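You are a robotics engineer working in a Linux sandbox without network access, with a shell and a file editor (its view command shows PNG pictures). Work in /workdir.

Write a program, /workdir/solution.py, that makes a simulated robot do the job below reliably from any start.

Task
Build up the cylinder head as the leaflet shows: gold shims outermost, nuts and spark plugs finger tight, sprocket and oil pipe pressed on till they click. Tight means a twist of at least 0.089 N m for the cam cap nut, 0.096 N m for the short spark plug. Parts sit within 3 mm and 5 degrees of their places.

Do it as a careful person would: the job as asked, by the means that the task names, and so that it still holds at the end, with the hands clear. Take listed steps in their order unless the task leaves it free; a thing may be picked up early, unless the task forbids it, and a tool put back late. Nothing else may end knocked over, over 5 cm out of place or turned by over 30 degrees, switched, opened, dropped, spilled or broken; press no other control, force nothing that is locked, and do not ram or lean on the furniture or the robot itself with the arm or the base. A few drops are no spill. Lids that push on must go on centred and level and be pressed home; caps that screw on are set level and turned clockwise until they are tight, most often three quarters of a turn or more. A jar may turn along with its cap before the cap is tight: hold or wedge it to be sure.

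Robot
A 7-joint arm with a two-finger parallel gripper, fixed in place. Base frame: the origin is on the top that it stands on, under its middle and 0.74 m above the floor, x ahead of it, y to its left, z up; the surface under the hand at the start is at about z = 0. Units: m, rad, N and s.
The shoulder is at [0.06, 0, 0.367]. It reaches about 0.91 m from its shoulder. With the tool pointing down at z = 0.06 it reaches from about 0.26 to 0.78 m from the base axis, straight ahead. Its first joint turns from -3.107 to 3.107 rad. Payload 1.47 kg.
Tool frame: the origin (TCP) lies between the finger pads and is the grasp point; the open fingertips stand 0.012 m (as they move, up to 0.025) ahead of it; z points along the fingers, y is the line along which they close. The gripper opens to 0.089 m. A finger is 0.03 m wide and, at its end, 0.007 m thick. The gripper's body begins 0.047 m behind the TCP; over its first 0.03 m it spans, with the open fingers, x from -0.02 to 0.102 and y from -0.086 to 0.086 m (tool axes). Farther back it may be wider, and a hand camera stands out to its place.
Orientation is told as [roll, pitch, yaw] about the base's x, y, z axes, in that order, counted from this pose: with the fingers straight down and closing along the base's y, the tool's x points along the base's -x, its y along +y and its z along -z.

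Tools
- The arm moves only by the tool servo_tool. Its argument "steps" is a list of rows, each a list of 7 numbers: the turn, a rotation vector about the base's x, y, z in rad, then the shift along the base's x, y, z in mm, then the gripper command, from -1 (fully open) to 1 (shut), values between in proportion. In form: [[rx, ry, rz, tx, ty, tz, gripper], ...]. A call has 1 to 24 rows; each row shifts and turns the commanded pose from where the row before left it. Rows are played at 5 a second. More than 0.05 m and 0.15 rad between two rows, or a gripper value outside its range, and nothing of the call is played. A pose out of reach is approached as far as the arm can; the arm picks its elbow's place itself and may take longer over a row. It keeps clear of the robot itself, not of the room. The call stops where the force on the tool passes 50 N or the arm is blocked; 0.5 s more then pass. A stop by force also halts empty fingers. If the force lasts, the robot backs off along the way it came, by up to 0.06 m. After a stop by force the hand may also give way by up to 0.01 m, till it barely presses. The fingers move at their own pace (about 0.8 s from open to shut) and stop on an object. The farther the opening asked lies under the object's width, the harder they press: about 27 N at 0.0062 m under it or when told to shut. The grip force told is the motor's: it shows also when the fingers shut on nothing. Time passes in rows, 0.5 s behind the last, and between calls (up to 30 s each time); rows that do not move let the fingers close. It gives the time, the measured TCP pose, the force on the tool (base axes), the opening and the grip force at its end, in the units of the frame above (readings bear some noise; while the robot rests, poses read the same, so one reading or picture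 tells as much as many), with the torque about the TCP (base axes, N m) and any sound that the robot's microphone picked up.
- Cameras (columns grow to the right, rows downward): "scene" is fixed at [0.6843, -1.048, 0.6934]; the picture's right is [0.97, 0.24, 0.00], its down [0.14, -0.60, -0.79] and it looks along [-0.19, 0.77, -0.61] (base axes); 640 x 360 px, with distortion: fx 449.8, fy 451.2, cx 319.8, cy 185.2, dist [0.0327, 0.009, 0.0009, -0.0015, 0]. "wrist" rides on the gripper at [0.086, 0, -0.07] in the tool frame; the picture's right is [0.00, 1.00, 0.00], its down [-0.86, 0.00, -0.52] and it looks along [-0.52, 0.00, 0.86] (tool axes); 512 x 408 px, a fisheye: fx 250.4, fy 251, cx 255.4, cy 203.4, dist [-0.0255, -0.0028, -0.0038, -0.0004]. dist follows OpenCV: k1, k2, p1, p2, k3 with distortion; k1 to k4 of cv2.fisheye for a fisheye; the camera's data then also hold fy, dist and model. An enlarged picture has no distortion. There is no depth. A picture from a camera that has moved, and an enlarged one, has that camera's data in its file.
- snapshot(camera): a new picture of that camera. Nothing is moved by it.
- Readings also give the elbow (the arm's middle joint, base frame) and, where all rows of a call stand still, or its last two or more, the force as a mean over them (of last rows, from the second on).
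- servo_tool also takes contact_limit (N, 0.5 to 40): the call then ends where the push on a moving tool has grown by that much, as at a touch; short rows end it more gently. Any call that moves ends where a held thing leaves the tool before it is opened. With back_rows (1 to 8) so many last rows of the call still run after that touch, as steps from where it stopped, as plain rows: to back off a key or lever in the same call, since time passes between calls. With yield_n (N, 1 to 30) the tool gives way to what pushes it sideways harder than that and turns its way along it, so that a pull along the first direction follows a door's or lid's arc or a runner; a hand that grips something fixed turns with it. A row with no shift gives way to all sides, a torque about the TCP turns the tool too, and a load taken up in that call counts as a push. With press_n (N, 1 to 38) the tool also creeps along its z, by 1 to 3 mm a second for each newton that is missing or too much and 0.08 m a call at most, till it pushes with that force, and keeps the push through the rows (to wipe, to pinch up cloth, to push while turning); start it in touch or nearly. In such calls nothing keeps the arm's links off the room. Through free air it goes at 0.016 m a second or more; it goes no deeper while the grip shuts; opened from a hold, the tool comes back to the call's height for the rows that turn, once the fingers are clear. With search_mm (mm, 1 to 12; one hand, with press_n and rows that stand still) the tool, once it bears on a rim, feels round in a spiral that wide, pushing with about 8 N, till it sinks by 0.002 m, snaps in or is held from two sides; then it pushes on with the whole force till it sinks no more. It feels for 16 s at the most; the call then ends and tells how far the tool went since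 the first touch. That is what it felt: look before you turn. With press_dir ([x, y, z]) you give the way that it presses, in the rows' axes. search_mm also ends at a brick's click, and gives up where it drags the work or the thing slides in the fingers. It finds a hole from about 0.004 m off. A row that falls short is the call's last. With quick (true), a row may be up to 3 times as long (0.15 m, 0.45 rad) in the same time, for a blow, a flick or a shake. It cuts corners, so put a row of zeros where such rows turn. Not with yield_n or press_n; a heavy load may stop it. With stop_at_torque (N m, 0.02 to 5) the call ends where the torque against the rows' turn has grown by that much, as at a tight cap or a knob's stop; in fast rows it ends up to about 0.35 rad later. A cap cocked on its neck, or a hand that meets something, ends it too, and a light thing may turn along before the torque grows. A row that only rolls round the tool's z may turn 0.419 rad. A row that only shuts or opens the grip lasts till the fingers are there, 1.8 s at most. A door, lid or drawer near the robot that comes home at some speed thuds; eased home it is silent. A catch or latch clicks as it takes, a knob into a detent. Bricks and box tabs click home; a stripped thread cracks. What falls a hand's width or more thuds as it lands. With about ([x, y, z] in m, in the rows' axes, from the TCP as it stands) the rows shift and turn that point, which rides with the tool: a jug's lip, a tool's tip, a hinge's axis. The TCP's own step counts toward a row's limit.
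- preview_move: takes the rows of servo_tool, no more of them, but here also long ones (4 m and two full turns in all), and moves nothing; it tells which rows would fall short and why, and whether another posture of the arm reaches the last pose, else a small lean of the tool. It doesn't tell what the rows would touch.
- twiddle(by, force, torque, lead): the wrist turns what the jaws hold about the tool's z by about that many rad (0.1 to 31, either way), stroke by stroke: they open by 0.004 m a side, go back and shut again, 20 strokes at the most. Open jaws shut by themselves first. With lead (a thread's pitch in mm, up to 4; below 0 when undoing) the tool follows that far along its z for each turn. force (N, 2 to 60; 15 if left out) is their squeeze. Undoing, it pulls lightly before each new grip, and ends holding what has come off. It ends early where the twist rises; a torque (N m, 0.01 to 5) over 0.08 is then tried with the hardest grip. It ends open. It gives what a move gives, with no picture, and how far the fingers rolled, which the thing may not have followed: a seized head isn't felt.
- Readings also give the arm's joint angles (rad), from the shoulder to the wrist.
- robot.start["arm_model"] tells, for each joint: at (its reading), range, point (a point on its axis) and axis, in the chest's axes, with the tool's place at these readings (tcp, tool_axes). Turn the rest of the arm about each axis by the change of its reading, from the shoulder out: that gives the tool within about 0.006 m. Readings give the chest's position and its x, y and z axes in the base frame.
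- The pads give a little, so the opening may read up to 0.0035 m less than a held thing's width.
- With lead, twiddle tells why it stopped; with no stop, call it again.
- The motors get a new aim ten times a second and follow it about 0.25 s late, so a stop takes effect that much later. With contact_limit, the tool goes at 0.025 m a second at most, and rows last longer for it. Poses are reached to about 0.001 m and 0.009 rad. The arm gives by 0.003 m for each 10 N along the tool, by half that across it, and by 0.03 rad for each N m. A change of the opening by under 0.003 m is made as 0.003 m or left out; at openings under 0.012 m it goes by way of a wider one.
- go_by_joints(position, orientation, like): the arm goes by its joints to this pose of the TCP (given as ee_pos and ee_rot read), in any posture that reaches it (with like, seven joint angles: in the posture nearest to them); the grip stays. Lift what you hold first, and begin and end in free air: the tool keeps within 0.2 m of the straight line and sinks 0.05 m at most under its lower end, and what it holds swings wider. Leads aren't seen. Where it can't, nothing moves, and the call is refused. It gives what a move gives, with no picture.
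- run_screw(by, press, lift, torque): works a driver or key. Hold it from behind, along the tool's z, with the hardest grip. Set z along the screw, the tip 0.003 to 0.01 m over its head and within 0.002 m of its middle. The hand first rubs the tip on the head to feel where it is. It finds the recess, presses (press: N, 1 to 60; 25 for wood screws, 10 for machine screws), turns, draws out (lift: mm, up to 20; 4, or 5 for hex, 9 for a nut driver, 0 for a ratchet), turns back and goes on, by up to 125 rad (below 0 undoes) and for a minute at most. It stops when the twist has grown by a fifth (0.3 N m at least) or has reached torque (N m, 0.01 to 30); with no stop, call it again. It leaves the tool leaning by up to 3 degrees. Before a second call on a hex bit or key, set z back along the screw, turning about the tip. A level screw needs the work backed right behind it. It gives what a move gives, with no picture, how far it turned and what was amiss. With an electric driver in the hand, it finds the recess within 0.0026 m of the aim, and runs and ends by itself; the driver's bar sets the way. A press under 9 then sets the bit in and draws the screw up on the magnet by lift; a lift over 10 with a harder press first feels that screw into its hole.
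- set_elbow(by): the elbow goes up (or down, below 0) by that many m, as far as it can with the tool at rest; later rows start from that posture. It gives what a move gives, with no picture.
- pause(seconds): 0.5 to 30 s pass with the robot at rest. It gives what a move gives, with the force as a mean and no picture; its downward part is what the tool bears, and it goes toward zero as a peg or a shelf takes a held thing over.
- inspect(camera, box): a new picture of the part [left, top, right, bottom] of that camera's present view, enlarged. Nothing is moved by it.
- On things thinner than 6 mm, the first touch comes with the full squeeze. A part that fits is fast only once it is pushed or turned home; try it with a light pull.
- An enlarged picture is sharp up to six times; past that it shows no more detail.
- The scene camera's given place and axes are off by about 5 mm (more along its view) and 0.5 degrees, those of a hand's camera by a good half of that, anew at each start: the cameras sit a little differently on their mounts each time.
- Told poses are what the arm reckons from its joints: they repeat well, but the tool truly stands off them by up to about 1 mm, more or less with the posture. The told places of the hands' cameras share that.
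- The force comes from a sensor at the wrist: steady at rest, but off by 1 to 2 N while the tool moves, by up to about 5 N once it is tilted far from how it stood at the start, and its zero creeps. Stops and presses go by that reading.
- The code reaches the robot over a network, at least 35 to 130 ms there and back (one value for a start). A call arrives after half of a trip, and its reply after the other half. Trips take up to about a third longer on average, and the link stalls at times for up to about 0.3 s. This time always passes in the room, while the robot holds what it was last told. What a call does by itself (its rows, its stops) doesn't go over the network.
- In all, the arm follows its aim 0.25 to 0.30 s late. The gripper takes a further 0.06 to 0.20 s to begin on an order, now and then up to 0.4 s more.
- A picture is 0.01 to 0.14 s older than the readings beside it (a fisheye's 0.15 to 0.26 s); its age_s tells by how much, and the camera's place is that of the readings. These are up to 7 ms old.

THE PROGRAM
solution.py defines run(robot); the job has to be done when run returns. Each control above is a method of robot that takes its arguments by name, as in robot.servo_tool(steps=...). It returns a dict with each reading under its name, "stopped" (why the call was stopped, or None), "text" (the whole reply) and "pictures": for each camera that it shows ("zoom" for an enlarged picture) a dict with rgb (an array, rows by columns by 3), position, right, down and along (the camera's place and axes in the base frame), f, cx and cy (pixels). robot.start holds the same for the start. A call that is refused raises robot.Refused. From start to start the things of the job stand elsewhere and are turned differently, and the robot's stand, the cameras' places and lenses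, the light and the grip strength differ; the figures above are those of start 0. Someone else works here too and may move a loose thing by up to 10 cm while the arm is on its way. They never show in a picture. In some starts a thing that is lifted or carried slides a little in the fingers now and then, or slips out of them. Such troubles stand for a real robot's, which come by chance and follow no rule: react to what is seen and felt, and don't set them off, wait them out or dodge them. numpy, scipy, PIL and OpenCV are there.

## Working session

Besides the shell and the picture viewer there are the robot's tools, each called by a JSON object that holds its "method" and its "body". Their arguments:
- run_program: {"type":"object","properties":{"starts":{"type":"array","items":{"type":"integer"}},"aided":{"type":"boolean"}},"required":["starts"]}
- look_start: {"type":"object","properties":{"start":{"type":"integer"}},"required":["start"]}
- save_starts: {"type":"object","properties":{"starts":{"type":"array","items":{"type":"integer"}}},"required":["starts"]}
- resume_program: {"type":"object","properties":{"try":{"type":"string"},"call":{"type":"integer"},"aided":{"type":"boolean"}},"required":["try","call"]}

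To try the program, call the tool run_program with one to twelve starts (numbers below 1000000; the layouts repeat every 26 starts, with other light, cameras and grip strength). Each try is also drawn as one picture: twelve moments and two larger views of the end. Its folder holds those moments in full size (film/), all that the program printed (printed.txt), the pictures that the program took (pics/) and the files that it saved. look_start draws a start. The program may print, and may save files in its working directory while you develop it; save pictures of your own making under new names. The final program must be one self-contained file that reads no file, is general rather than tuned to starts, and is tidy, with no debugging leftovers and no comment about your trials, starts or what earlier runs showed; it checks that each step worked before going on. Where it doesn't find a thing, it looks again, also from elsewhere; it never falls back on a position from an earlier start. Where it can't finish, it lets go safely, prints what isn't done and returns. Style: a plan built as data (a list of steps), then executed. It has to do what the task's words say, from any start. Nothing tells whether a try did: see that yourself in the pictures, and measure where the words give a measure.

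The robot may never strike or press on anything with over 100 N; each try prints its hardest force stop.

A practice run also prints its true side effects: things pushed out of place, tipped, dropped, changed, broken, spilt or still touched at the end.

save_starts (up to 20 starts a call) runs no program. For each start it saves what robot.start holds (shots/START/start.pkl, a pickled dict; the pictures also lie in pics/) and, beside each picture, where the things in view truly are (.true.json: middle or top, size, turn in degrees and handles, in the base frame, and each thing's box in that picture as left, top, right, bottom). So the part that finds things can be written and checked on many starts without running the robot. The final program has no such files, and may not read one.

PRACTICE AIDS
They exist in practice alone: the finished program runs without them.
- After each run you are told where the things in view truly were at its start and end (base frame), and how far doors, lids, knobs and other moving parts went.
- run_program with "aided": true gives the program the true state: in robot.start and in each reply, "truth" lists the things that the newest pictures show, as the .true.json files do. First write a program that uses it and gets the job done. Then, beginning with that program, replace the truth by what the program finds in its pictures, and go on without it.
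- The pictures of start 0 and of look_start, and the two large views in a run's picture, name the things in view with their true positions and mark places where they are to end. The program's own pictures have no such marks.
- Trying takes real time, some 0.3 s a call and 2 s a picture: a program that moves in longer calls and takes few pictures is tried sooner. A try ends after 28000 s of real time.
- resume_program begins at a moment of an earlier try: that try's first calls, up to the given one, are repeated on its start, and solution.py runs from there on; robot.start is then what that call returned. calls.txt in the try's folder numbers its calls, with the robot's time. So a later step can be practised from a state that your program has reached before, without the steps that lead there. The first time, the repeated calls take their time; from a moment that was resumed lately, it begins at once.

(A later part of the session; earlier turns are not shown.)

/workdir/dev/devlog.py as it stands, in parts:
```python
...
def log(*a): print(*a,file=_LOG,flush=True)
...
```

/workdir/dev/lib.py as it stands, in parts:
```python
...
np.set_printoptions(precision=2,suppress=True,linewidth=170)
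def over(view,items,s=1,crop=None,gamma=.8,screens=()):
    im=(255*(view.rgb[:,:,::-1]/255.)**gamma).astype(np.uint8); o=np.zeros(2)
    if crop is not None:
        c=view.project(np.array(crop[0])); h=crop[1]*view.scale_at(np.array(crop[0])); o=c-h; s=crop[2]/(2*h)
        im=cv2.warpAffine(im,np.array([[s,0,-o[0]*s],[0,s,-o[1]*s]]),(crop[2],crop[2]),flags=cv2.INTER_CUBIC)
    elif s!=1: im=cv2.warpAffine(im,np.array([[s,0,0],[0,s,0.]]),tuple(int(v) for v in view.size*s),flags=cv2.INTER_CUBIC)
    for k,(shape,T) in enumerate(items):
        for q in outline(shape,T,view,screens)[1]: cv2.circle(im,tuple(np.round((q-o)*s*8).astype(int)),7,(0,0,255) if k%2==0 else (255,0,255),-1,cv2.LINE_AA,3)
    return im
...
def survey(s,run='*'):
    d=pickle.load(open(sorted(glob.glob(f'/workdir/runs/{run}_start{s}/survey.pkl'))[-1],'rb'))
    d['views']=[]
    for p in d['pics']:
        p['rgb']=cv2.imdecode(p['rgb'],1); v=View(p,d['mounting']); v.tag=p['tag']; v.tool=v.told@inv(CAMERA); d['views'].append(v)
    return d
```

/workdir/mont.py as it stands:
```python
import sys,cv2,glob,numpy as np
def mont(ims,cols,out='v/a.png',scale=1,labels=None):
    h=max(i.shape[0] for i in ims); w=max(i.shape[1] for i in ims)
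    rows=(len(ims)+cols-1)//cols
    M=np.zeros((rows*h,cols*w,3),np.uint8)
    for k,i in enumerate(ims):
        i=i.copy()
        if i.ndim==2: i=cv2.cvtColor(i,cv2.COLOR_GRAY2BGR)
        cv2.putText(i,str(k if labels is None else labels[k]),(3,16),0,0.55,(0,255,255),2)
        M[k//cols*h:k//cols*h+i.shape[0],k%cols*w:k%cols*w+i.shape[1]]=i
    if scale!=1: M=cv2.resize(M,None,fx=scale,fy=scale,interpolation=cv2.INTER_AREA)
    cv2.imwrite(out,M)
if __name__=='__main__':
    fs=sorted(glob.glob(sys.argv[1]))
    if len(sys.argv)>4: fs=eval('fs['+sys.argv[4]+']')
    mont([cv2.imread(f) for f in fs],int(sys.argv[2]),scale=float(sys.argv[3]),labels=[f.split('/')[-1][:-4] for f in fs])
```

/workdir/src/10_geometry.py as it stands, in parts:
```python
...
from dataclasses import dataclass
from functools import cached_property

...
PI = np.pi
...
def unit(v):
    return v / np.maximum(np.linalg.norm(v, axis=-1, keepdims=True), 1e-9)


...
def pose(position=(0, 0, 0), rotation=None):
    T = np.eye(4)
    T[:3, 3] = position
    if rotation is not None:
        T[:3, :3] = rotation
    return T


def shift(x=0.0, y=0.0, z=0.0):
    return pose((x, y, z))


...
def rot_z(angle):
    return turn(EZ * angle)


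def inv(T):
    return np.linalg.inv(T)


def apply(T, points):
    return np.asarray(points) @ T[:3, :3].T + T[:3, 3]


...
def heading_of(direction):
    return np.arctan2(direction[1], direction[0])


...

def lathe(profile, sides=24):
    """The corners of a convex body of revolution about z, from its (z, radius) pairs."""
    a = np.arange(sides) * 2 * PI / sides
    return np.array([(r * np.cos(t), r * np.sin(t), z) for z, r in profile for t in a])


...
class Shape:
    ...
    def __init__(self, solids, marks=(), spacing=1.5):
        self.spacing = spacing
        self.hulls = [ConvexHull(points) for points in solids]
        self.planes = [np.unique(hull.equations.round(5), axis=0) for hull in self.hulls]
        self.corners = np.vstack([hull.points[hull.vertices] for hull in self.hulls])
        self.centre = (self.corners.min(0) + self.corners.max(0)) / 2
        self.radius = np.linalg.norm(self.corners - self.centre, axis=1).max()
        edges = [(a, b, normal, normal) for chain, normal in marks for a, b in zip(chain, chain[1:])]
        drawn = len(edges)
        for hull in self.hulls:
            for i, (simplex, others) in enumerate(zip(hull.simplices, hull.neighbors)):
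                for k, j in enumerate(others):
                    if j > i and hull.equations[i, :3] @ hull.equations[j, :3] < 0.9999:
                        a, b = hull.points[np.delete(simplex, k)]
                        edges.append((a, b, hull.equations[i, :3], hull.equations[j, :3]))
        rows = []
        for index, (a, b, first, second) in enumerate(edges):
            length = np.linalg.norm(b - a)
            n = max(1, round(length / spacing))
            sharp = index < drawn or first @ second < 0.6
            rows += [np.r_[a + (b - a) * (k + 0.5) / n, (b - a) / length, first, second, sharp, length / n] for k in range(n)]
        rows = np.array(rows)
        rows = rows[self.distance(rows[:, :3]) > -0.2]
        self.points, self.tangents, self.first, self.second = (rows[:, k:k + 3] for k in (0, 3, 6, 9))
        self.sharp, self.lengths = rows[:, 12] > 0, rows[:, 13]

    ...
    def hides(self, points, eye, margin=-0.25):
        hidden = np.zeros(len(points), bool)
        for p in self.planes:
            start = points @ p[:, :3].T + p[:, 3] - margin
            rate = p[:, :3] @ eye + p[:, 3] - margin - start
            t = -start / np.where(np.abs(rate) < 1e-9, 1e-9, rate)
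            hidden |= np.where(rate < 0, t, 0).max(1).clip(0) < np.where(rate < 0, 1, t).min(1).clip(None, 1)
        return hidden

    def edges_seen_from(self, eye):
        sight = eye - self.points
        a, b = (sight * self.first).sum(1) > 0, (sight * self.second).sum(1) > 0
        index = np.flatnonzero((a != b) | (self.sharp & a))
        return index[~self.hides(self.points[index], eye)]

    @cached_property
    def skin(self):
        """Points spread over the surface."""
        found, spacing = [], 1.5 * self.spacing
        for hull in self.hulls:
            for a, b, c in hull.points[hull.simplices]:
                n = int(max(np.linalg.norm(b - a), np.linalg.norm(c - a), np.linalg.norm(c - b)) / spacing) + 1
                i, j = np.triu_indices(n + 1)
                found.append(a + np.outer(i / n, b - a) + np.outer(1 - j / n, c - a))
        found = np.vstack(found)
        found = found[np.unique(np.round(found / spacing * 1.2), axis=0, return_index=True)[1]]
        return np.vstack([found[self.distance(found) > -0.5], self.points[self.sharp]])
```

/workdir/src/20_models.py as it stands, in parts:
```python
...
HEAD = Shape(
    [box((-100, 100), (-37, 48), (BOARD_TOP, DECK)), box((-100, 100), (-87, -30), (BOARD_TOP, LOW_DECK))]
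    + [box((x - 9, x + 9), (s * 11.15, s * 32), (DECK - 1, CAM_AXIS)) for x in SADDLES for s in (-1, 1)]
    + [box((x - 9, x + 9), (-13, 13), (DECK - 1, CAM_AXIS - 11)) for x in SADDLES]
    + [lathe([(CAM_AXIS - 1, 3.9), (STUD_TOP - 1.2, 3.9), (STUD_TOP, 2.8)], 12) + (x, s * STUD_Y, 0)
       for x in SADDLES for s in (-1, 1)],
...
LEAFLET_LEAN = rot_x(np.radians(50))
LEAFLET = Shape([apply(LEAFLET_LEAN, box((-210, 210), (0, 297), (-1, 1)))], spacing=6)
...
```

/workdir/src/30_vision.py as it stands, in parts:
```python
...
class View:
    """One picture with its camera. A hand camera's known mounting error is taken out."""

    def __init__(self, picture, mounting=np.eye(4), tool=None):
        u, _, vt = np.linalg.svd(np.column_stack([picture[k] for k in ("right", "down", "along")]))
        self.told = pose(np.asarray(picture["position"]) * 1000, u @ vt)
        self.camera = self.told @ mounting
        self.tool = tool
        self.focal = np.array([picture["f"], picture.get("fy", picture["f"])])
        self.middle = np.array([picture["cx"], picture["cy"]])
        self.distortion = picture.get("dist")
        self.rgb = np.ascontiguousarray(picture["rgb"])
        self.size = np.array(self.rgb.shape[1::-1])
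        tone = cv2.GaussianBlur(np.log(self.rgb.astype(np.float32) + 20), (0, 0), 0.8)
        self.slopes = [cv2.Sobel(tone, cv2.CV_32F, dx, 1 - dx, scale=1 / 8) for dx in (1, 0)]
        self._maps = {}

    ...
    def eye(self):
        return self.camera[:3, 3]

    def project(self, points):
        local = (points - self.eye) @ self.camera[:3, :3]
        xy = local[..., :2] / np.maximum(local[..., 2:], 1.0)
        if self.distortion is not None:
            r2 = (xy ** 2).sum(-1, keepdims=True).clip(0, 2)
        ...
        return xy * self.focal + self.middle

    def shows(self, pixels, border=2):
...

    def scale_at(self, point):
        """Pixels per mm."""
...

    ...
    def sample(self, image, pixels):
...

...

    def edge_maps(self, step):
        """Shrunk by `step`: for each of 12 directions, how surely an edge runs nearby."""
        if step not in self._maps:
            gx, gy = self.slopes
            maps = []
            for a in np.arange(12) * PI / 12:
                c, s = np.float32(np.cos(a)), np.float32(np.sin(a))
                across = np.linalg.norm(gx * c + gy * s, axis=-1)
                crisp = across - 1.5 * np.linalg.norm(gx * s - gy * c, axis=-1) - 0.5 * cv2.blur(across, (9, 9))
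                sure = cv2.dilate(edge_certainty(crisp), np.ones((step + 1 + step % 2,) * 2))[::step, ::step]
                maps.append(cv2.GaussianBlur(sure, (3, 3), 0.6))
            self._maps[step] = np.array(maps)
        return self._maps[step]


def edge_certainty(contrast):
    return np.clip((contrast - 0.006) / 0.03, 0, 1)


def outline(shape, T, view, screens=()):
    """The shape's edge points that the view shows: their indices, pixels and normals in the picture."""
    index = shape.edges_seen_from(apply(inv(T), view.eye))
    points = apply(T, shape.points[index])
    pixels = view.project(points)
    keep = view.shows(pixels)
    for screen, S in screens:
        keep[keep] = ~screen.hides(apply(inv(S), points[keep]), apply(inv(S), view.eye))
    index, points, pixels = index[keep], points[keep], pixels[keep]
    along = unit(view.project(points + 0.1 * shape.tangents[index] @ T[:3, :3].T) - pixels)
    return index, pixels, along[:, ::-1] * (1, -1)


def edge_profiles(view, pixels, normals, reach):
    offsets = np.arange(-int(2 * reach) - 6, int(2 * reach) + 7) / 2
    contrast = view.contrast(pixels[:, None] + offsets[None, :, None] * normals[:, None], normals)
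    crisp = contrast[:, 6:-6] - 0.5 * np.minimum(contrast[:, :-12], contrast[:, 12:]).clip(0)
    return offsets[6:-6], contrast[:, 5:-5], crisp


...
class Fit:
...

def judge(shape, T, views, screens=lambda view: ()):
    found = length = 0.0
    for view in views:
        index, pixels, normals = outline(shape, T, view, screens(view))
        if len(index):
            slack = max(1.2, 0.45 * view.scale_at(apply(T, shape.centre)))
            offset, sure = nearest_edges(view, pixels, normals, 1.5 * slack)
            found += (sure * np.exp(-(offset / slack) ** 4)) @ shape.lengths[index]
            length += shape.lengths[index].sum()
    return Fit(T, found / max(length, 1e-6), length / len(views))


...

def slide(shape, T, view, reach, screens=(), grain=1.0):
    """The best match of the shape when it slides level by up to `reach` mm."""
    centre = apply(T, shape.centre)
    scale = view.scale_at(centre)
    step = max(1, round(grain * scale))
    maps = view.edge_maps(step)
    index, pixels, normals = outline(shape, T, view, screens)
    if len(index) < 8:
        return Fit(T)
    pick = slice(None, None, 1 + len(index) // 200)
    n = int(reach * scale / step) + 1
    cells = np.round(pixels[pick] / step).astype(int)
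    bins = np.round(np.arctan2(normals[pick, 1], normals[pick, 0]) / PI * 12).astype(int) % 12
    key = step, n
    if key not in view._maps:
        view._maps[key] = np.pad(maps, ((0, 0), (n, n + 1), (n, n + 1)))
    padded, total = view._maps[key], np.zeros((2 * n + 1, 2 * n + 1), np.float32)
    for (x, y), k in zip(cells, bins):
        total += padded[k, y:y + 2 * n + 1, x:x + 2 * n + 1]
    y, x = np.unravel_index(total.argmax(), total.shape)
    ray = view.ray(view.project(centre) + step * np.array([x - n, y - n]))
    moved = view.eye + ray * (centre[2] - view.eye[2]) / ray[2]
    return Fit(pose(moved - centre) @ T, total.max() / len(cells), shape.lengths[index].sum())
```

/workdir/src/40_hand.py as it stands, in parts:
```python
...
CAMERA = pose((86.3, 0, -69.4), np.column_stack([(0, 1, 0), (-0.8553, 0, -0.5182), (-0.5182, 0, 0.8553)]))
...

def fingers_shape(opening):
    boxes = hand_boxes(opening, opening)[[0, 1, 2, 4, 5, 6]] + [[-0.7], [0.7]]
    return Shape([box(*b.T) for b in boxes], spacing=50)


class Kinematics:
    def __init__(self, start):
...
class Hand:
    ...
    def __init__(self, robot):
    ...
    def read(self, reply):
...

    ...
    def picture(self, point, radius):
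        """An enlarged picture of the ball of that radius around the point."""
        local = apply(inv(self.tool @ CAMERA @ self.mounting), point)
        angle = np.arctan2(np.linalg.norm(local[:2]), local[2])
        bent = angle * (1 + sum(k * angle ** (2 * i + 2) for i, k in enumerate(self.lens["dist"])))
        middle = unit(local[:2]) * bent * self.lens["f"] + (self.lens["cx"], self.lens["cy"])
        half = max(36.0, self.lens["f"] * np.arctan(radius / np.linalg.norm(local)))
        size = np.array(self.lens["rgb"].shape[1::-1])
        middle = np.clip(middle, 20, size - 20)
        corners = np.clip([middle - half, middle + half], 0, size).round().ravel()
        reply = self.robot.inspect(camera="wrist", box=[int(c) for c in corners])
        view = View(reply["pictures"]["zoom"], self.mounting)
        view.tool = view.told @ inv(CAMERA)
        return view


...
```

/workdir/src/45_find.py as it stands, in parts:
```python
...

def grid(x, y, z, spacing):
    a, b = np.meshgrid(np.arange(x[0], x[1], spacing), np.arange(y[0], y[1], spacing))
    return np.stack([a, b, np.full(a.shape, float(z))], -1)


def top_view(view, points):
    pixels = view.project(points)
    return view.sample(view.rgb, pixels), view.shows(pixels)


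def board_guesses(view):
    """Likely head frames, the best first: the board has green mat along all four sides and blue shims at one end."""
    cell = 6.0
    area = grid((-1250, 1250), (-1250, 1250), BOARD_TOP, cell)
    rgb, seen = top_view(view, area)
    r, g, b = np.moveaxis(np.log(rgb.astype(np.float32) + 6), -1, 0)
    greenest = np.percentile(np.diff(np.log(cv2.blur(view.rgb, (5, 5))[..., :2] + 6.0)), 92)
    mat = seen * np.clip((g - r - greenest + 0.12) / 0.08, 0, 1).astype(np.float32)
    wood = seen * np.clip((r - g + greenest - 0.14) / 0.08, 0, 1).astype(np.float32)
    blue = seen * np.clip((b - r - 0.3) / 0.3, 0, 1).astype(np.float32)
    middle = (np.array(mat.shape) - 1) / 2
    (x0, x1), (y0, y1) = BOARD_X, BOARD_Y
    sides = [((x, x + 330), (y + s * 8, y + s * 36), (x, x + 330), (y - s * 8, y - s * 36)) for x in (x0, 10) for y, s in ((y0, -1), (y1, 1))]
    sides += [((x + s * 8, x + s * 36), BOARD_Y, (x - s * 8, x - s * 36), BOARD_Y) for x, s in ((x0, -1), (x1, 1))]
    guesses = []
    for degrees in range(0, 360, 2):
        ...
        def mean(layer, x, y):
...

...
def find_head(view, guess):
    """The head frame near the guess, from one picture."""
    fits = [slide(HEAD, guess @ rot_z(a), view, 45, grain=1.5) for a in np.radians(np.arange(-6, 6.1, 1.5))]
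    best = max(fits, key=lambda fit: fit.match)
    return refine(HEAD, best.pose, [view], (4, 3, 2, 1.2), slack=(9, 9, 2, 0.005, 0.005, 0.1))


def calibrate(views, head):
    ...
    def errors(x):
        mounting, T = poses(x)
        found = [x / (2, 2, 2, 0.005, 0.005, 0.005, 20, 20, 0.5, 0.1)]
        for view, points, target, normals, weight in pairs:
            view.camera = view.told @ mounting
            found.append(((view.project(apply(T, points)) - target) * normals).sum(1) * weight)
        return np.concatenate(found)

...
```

View /workdir/v/a.png

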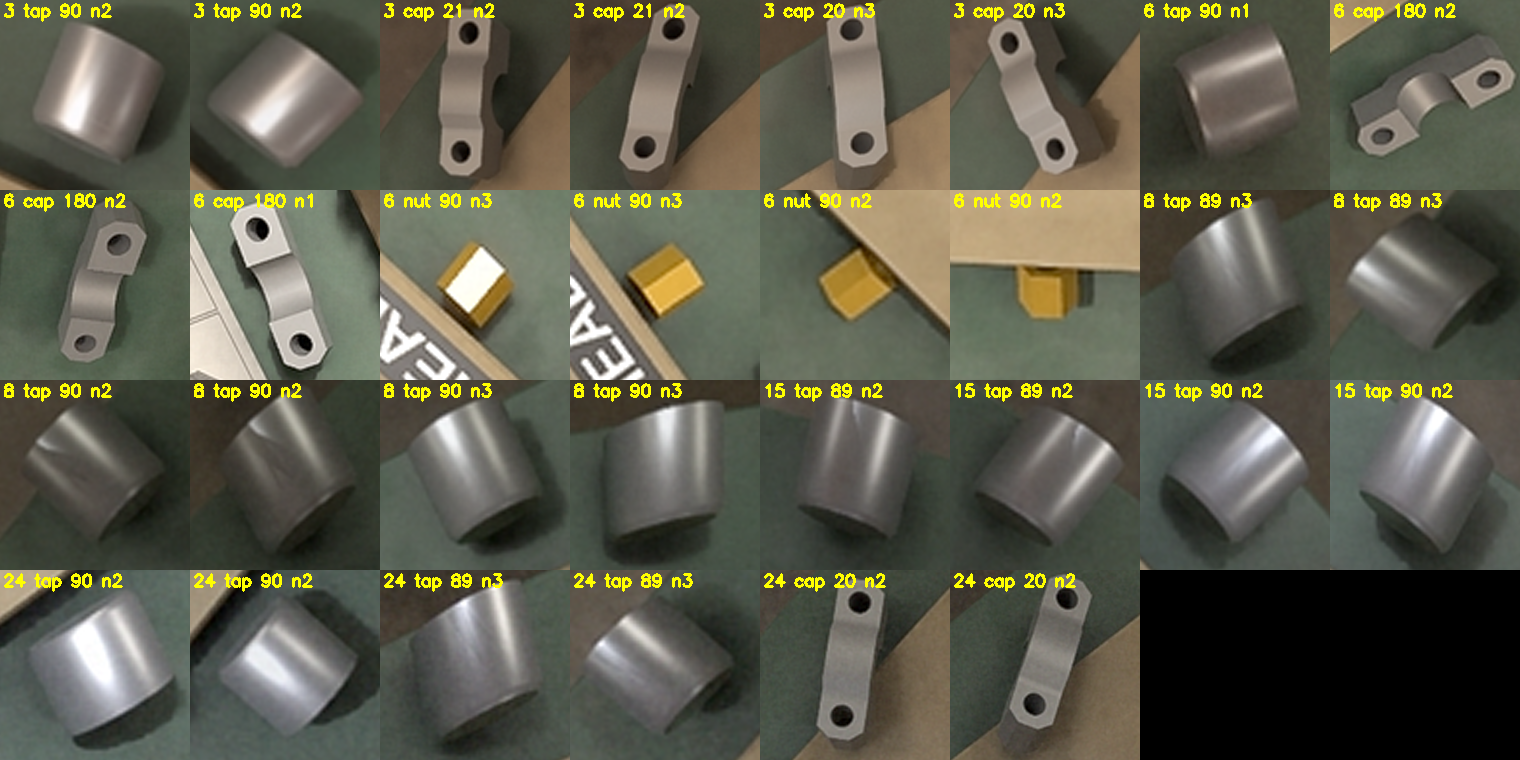

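```bash
cd /workdir && python3 - <<'E'
s=open('src/10_geometry.py').read()
s=s.replace('''        self.centre = (self.corners.min(0)''','''        self.middles = np.array([hull.points.mean(0) for hull in self.hulls])
        self.radii = np.array([np.linalg.norm(hull.points - m, axis=1).max() for hull, m in zip(self.hulls, self.middles)])
        self.centre = (self.corners.min(0)''')
s=s.replace('''        hidden = np.zeros(len(points), bool)
        for p in self.planes:
''','''        hidden = np.zeros(len(points), bool)
        if not len(points):
            return hidden
        middle = points.mean(0)
        aside = np.linalg.norm(np.cross(self.middles - eye, unit(middle - eye)), axis=1)
        for k in np.flatnonzero(aside < self.radii + np.linalg.norm(points - middle, axis=1).max()):
            p = self.planes[k]
''')
s=s.replace("from functools import cached_property","from functools import cached_property, lru_cache")
open('src/10_geometry.py','w').write(s)

s=open('src/30_vision.py').read()
s=s.replace("def __init__(self, picture, mounting=np.eye(4), tool=None):","def __init__(self, picture, mounting=np.eye(4)):").replace("        self.tool = tool\n","        self.fingers = []\n")
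s=s.replace("for screen, S in screens:","for screen, S in [*screens, *view.fingers]:")
s=s.replace("screens=lambda view: ()","screens=()").replace("screens(view)","screens")
i=s.index('def slide(')
s=s[:i]+'''def slide(shape, T, views, reach, screens=(), grain=1.0):
    """The best match of the shape when it slides level by up to `reach` mm."""
    centre = apply(T, shape.centre)
    moves = grid((-reach, reach + 0.1), (-reach, reach + 0.1), 0, grain)
    score, length = np.zeros(moves.shape[:2]), 0.0
    for view in views:
        index, pixels, normals = outline(shape, T, view, screens)
        if len(index) < 8:
            continue
        step = max(1, round(grain * view.scale_at(centre)))
        offsets = (view.project(centre + moves) - view.project(centre)) / step
        n = 16 * int(np.abs(offsets).max() / 16 + 1)
        maps, total = view.edge_maps(step, n), np.zeros((2 * n + 1, 2 * n + 1), np.float32)
        pick = slice(None, None, 1 + len(index) // 160)
        bins = np.round(np.arctan2(normals[pick, 1], normals[pick, 0]) / PI * 12).astype(int) % 12
        for (x, y), k in zip(np.round(pixels[pick] / step).astype(int), bins):
            total += maps[k, y:y + 2 * n + 1, x:x + 2 * n + 1]
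        score += view.sample(total, offsets + n) / len(bins) * shape.lengths[index].sum()
        length += shape.lengths[index].sum()
    return Fit(pose(moves.reshape(-1, 3)[score.argmax()]) @ T, score.max() / max(length, 1e-6), length / len(views))
'''
i,j=s.index('    def edge_maps'),s.index('def edge_certainty')
s=s[:i]+'''    @cached_property
    def edges(self):
        """For each of 12 directions, how surely an edge runs through each pixel."""
        gx, gy = self.slopes
        xx, xy, yy = ((a * b).sum(-1) for a, b in ((gx, gx), (gx, gy), (gy, gy)))
        maps = []
        for a in np.arange(12) * PI / 12:
            c, s = np.float32(np.cos(a)), np.float32(np.sin(a))
            across = np.sqrt(np.abs(c * c * xx + 2 * c * s * xy + s * s * yy))
            along = np.sqrt(np.abs(xx + yy - across ** 2))
            maps.append(edge_certainty(across - 1.5 * along - 0.5 * cv2.blur(across, (9, 9))))
        return (255 * np.array(maps)).astype(np.uint8)

    def edge_maps(self, step, border):
        """The same, widened, shrunk by `step` and given a border."""
        if (step, border) not in self._maps:
            kernel = np.ones((step + 1 + step % 2,) * 2)
            maps = [cv2.GaussianBlur(cv2.dilate(sure, kernel)[::step, ::step] / np.float32(255), (3, 3), 0.6) for sure in self.edges]
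            self._maps[step, border] = np.pad(maps, ((0, 0), (border, border + 1), (border, border + 1)))
        return self._maps[step, border]

    def forget(self):
        self._maps.clear()


'''+s[j:]
s=s.replace('''

def edge_profiles''','''

def grid(x, y, z, spacing):
    a, b = np.meshgrid(np.arange(x[0], x[1], spacing), np.arange(y[0], y[1], spacing))
    return np.stack([a, b, np.full(a.shape, float(z))], -1)


def edge_profiles''',1) if False else s
open('src/30_vision.py','w').write(s)

s=open('src/45_find.py').read()
i,j=s.index('def grid('),s.index('def top_view')
g=s[i:j]; s=s[:i]+s[j:]
s=s.replace("slide(HEAD, guess @ rot_z(a), view, 45, grain=1.5)","slide(HEAD, guess @ rot_z(a), [view], 45, grain=1.5)")
s=s.replace("(2, 2, 2, 0.005, 0.005, 0.005, 20, 20, 0.5, 0.1)","(2.5, 2.5, 2.5, 0.006, 0.006, 0.006, 20, 20, 0.5, 0.1)")
s=s.replace('''    greenest = np.percentile(np.diff(np.log(cv2.blur(view.rgb, (5, 5))[..., :2] + 6.0)), 92)
''','''    greenest = mat_green(view)
''').replace('''def board_guesses''','''def mat_green(view):
    """By how much the mat's green exceeds its red, in this camera's colours."""
    return np.percentile(np.diff(np.log(cv2.blur(view.rgb, (5, 5))[..., :2] + 6.0)), 92)


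def board_guesses''')
s+='''

def find_leaflet(views, head):
    """The leaflet's pose: behind the board, pale on the inside of its outline and with green mat on the outside."""
    along, up = np.linspace(-200, 200, 21), np.linspace(10, 200, 11)
    rim = [np.vstack([np.column_stack([along, 0 * along + d, 0 * along])] + [np.column_stack([0 * up + s * (210 - d), up, 0 * up]) for s in (-1, 1)])
           for d in (4, 12, 30, -5, -12)]
    rim, inside = apply(LEAFLET_LEAN, np.array(rim)), np.array([1, 1, 1, -1.5, -1.5])[:, None]
    layers = []
    for view in views:
        r, g, b = np.moveaxis(np.log(view.rgb.astype(np.float32) + 6), -1, 0)
        mat = np.clip((g - r - mat_green(view) + 0.11) / 0.06, 0, 1)
        pale = np.clip((b - np.median(b[mat > 0.9]) - 0.2) / 0.2, 0, 1) * (r - b < np.median((r - b)[mat > 0.9]) + 0.4)
        layers.append((view, (pale * (1 - mat) - mat).astype(np.float32)))

    def best_of(us, vs, headings):
        best = (-np.inf, None)
        places = np.array([(u, v, 0) for u in us for v in vs])
        for heading in headings:
            points = apply(head, places[:, None, None] + apply(rot_z(heading), rim))
            total = 0
            for view, layer in layers:
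                pixels = view.project(points).reshape(len(places), -1, 2)
                value = (view.sample(layer, pixels) * view.shows(pixels)).reshape(points.shape[:3]) * inside
                total = total + np.minimum(value[:, :3].sum(1), value[:, 3:].sum(1)).clip(-1).sum(1)
            if total.max() > best[0]:
                best = total.max(), (*places[total.argmax(), :2], heading)
        return best[1]

    u, v, heading = best_of(np.arange(-400, 400, 12), np.arange(180, 420, 8), np.radians(np.arange(-40, 41, 3)))
    u, v, heading = best_of(u + np.arange(-15, 16, 3), v + np.arange(-10, 11, 2), heading + np.radians(np.arange(-3, 3.1, 0.5)))
    return head @ shift(u, v) @ rot_z(heading)
'''
open('src/45_find.py','w').write(s)
s=open('src/10_geometry.py').read()
s=s.replace("def lathe(",g+"def lathe(")
open('src/10_geometry.py','w').write(s)

s=open('src/40_hand.py').read()
s=s.replace("def fingers_shape(opening):","@lru_cache\ndef fingers_shape(opening):")
s=s.replace("        view.tool = view.told @ inv(CAMERA)\n","        view.tool = view.told @ inv(CAMERA)\n        view.fingers = [(fingers_shape(round(self.opening)), view.tool)]\n")
open('src/40_hand.py','w').write(s)
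E
cd dev; cat > t15.py <<'E'
from lib import *
import time
ims=[]
for s in (0,3,6,8,15,24):
    d=survey(s); sc=[View(d['start']['pictures']['scene']),View(d['scene2'])]; lv=[v for v in d['views'] if v.tag=='leaf']; t=time.time()
    R=[find_leaflet(vs,d['head']) for vs in (sc+lv,lv,sc,lv[1:2])]
    print(s,[((inv(d['head'])@L)[:2,3].round(0).tolist(),round(np.degrees(heading_of((inv(d['head'])@L)[:,0])))) for L in R],round(time.time()-t,1))
    ims+=[over(lv[1],[(LEAFLET,R[0])],s=.7),over(sc[1],[(LEAFLET,R[0])],s=.7)]
mont(ims,4,'../v/a.png',scale=.85)
E
python3 t15.py
```

```text
0 [([-85.0, 252.0], -11), ([-85.0, 252.0], -11), ([-70.0, 248.0], -12), ([-88.0, 252.0], -12)] 10.6
3 [([-121.0, 264.0], -16), ([-106.0, 260.0], -17), ([-118.0, 262.0], -16), ([-106.0, 260.0], -16)] 11.2
6 [([122.0, 228.0], -2), ([119.0, 236.0], -2), ([122.0, 224.0], -3), ([116.0, 236.0], -2)] 10.7
8 [([-109.0, 224.0], 2), ([-106.0, 224.0], 2), ([-112.0, 244.0], 2), ([-106.0, 224.0], 2)] 9.9
15 [([38.0, 250.0], -14), ([47.0, 250.0], -14), ([32.0, 246.0], -14), ([65.0, 246.0], -13)] 10.8
24 [([-106.0, 246.0], -3), ([-103.0, 244.0], -3), ([-106.0, 246.0], -2), ([-103.0, 244.0], -3)] 10.7
```

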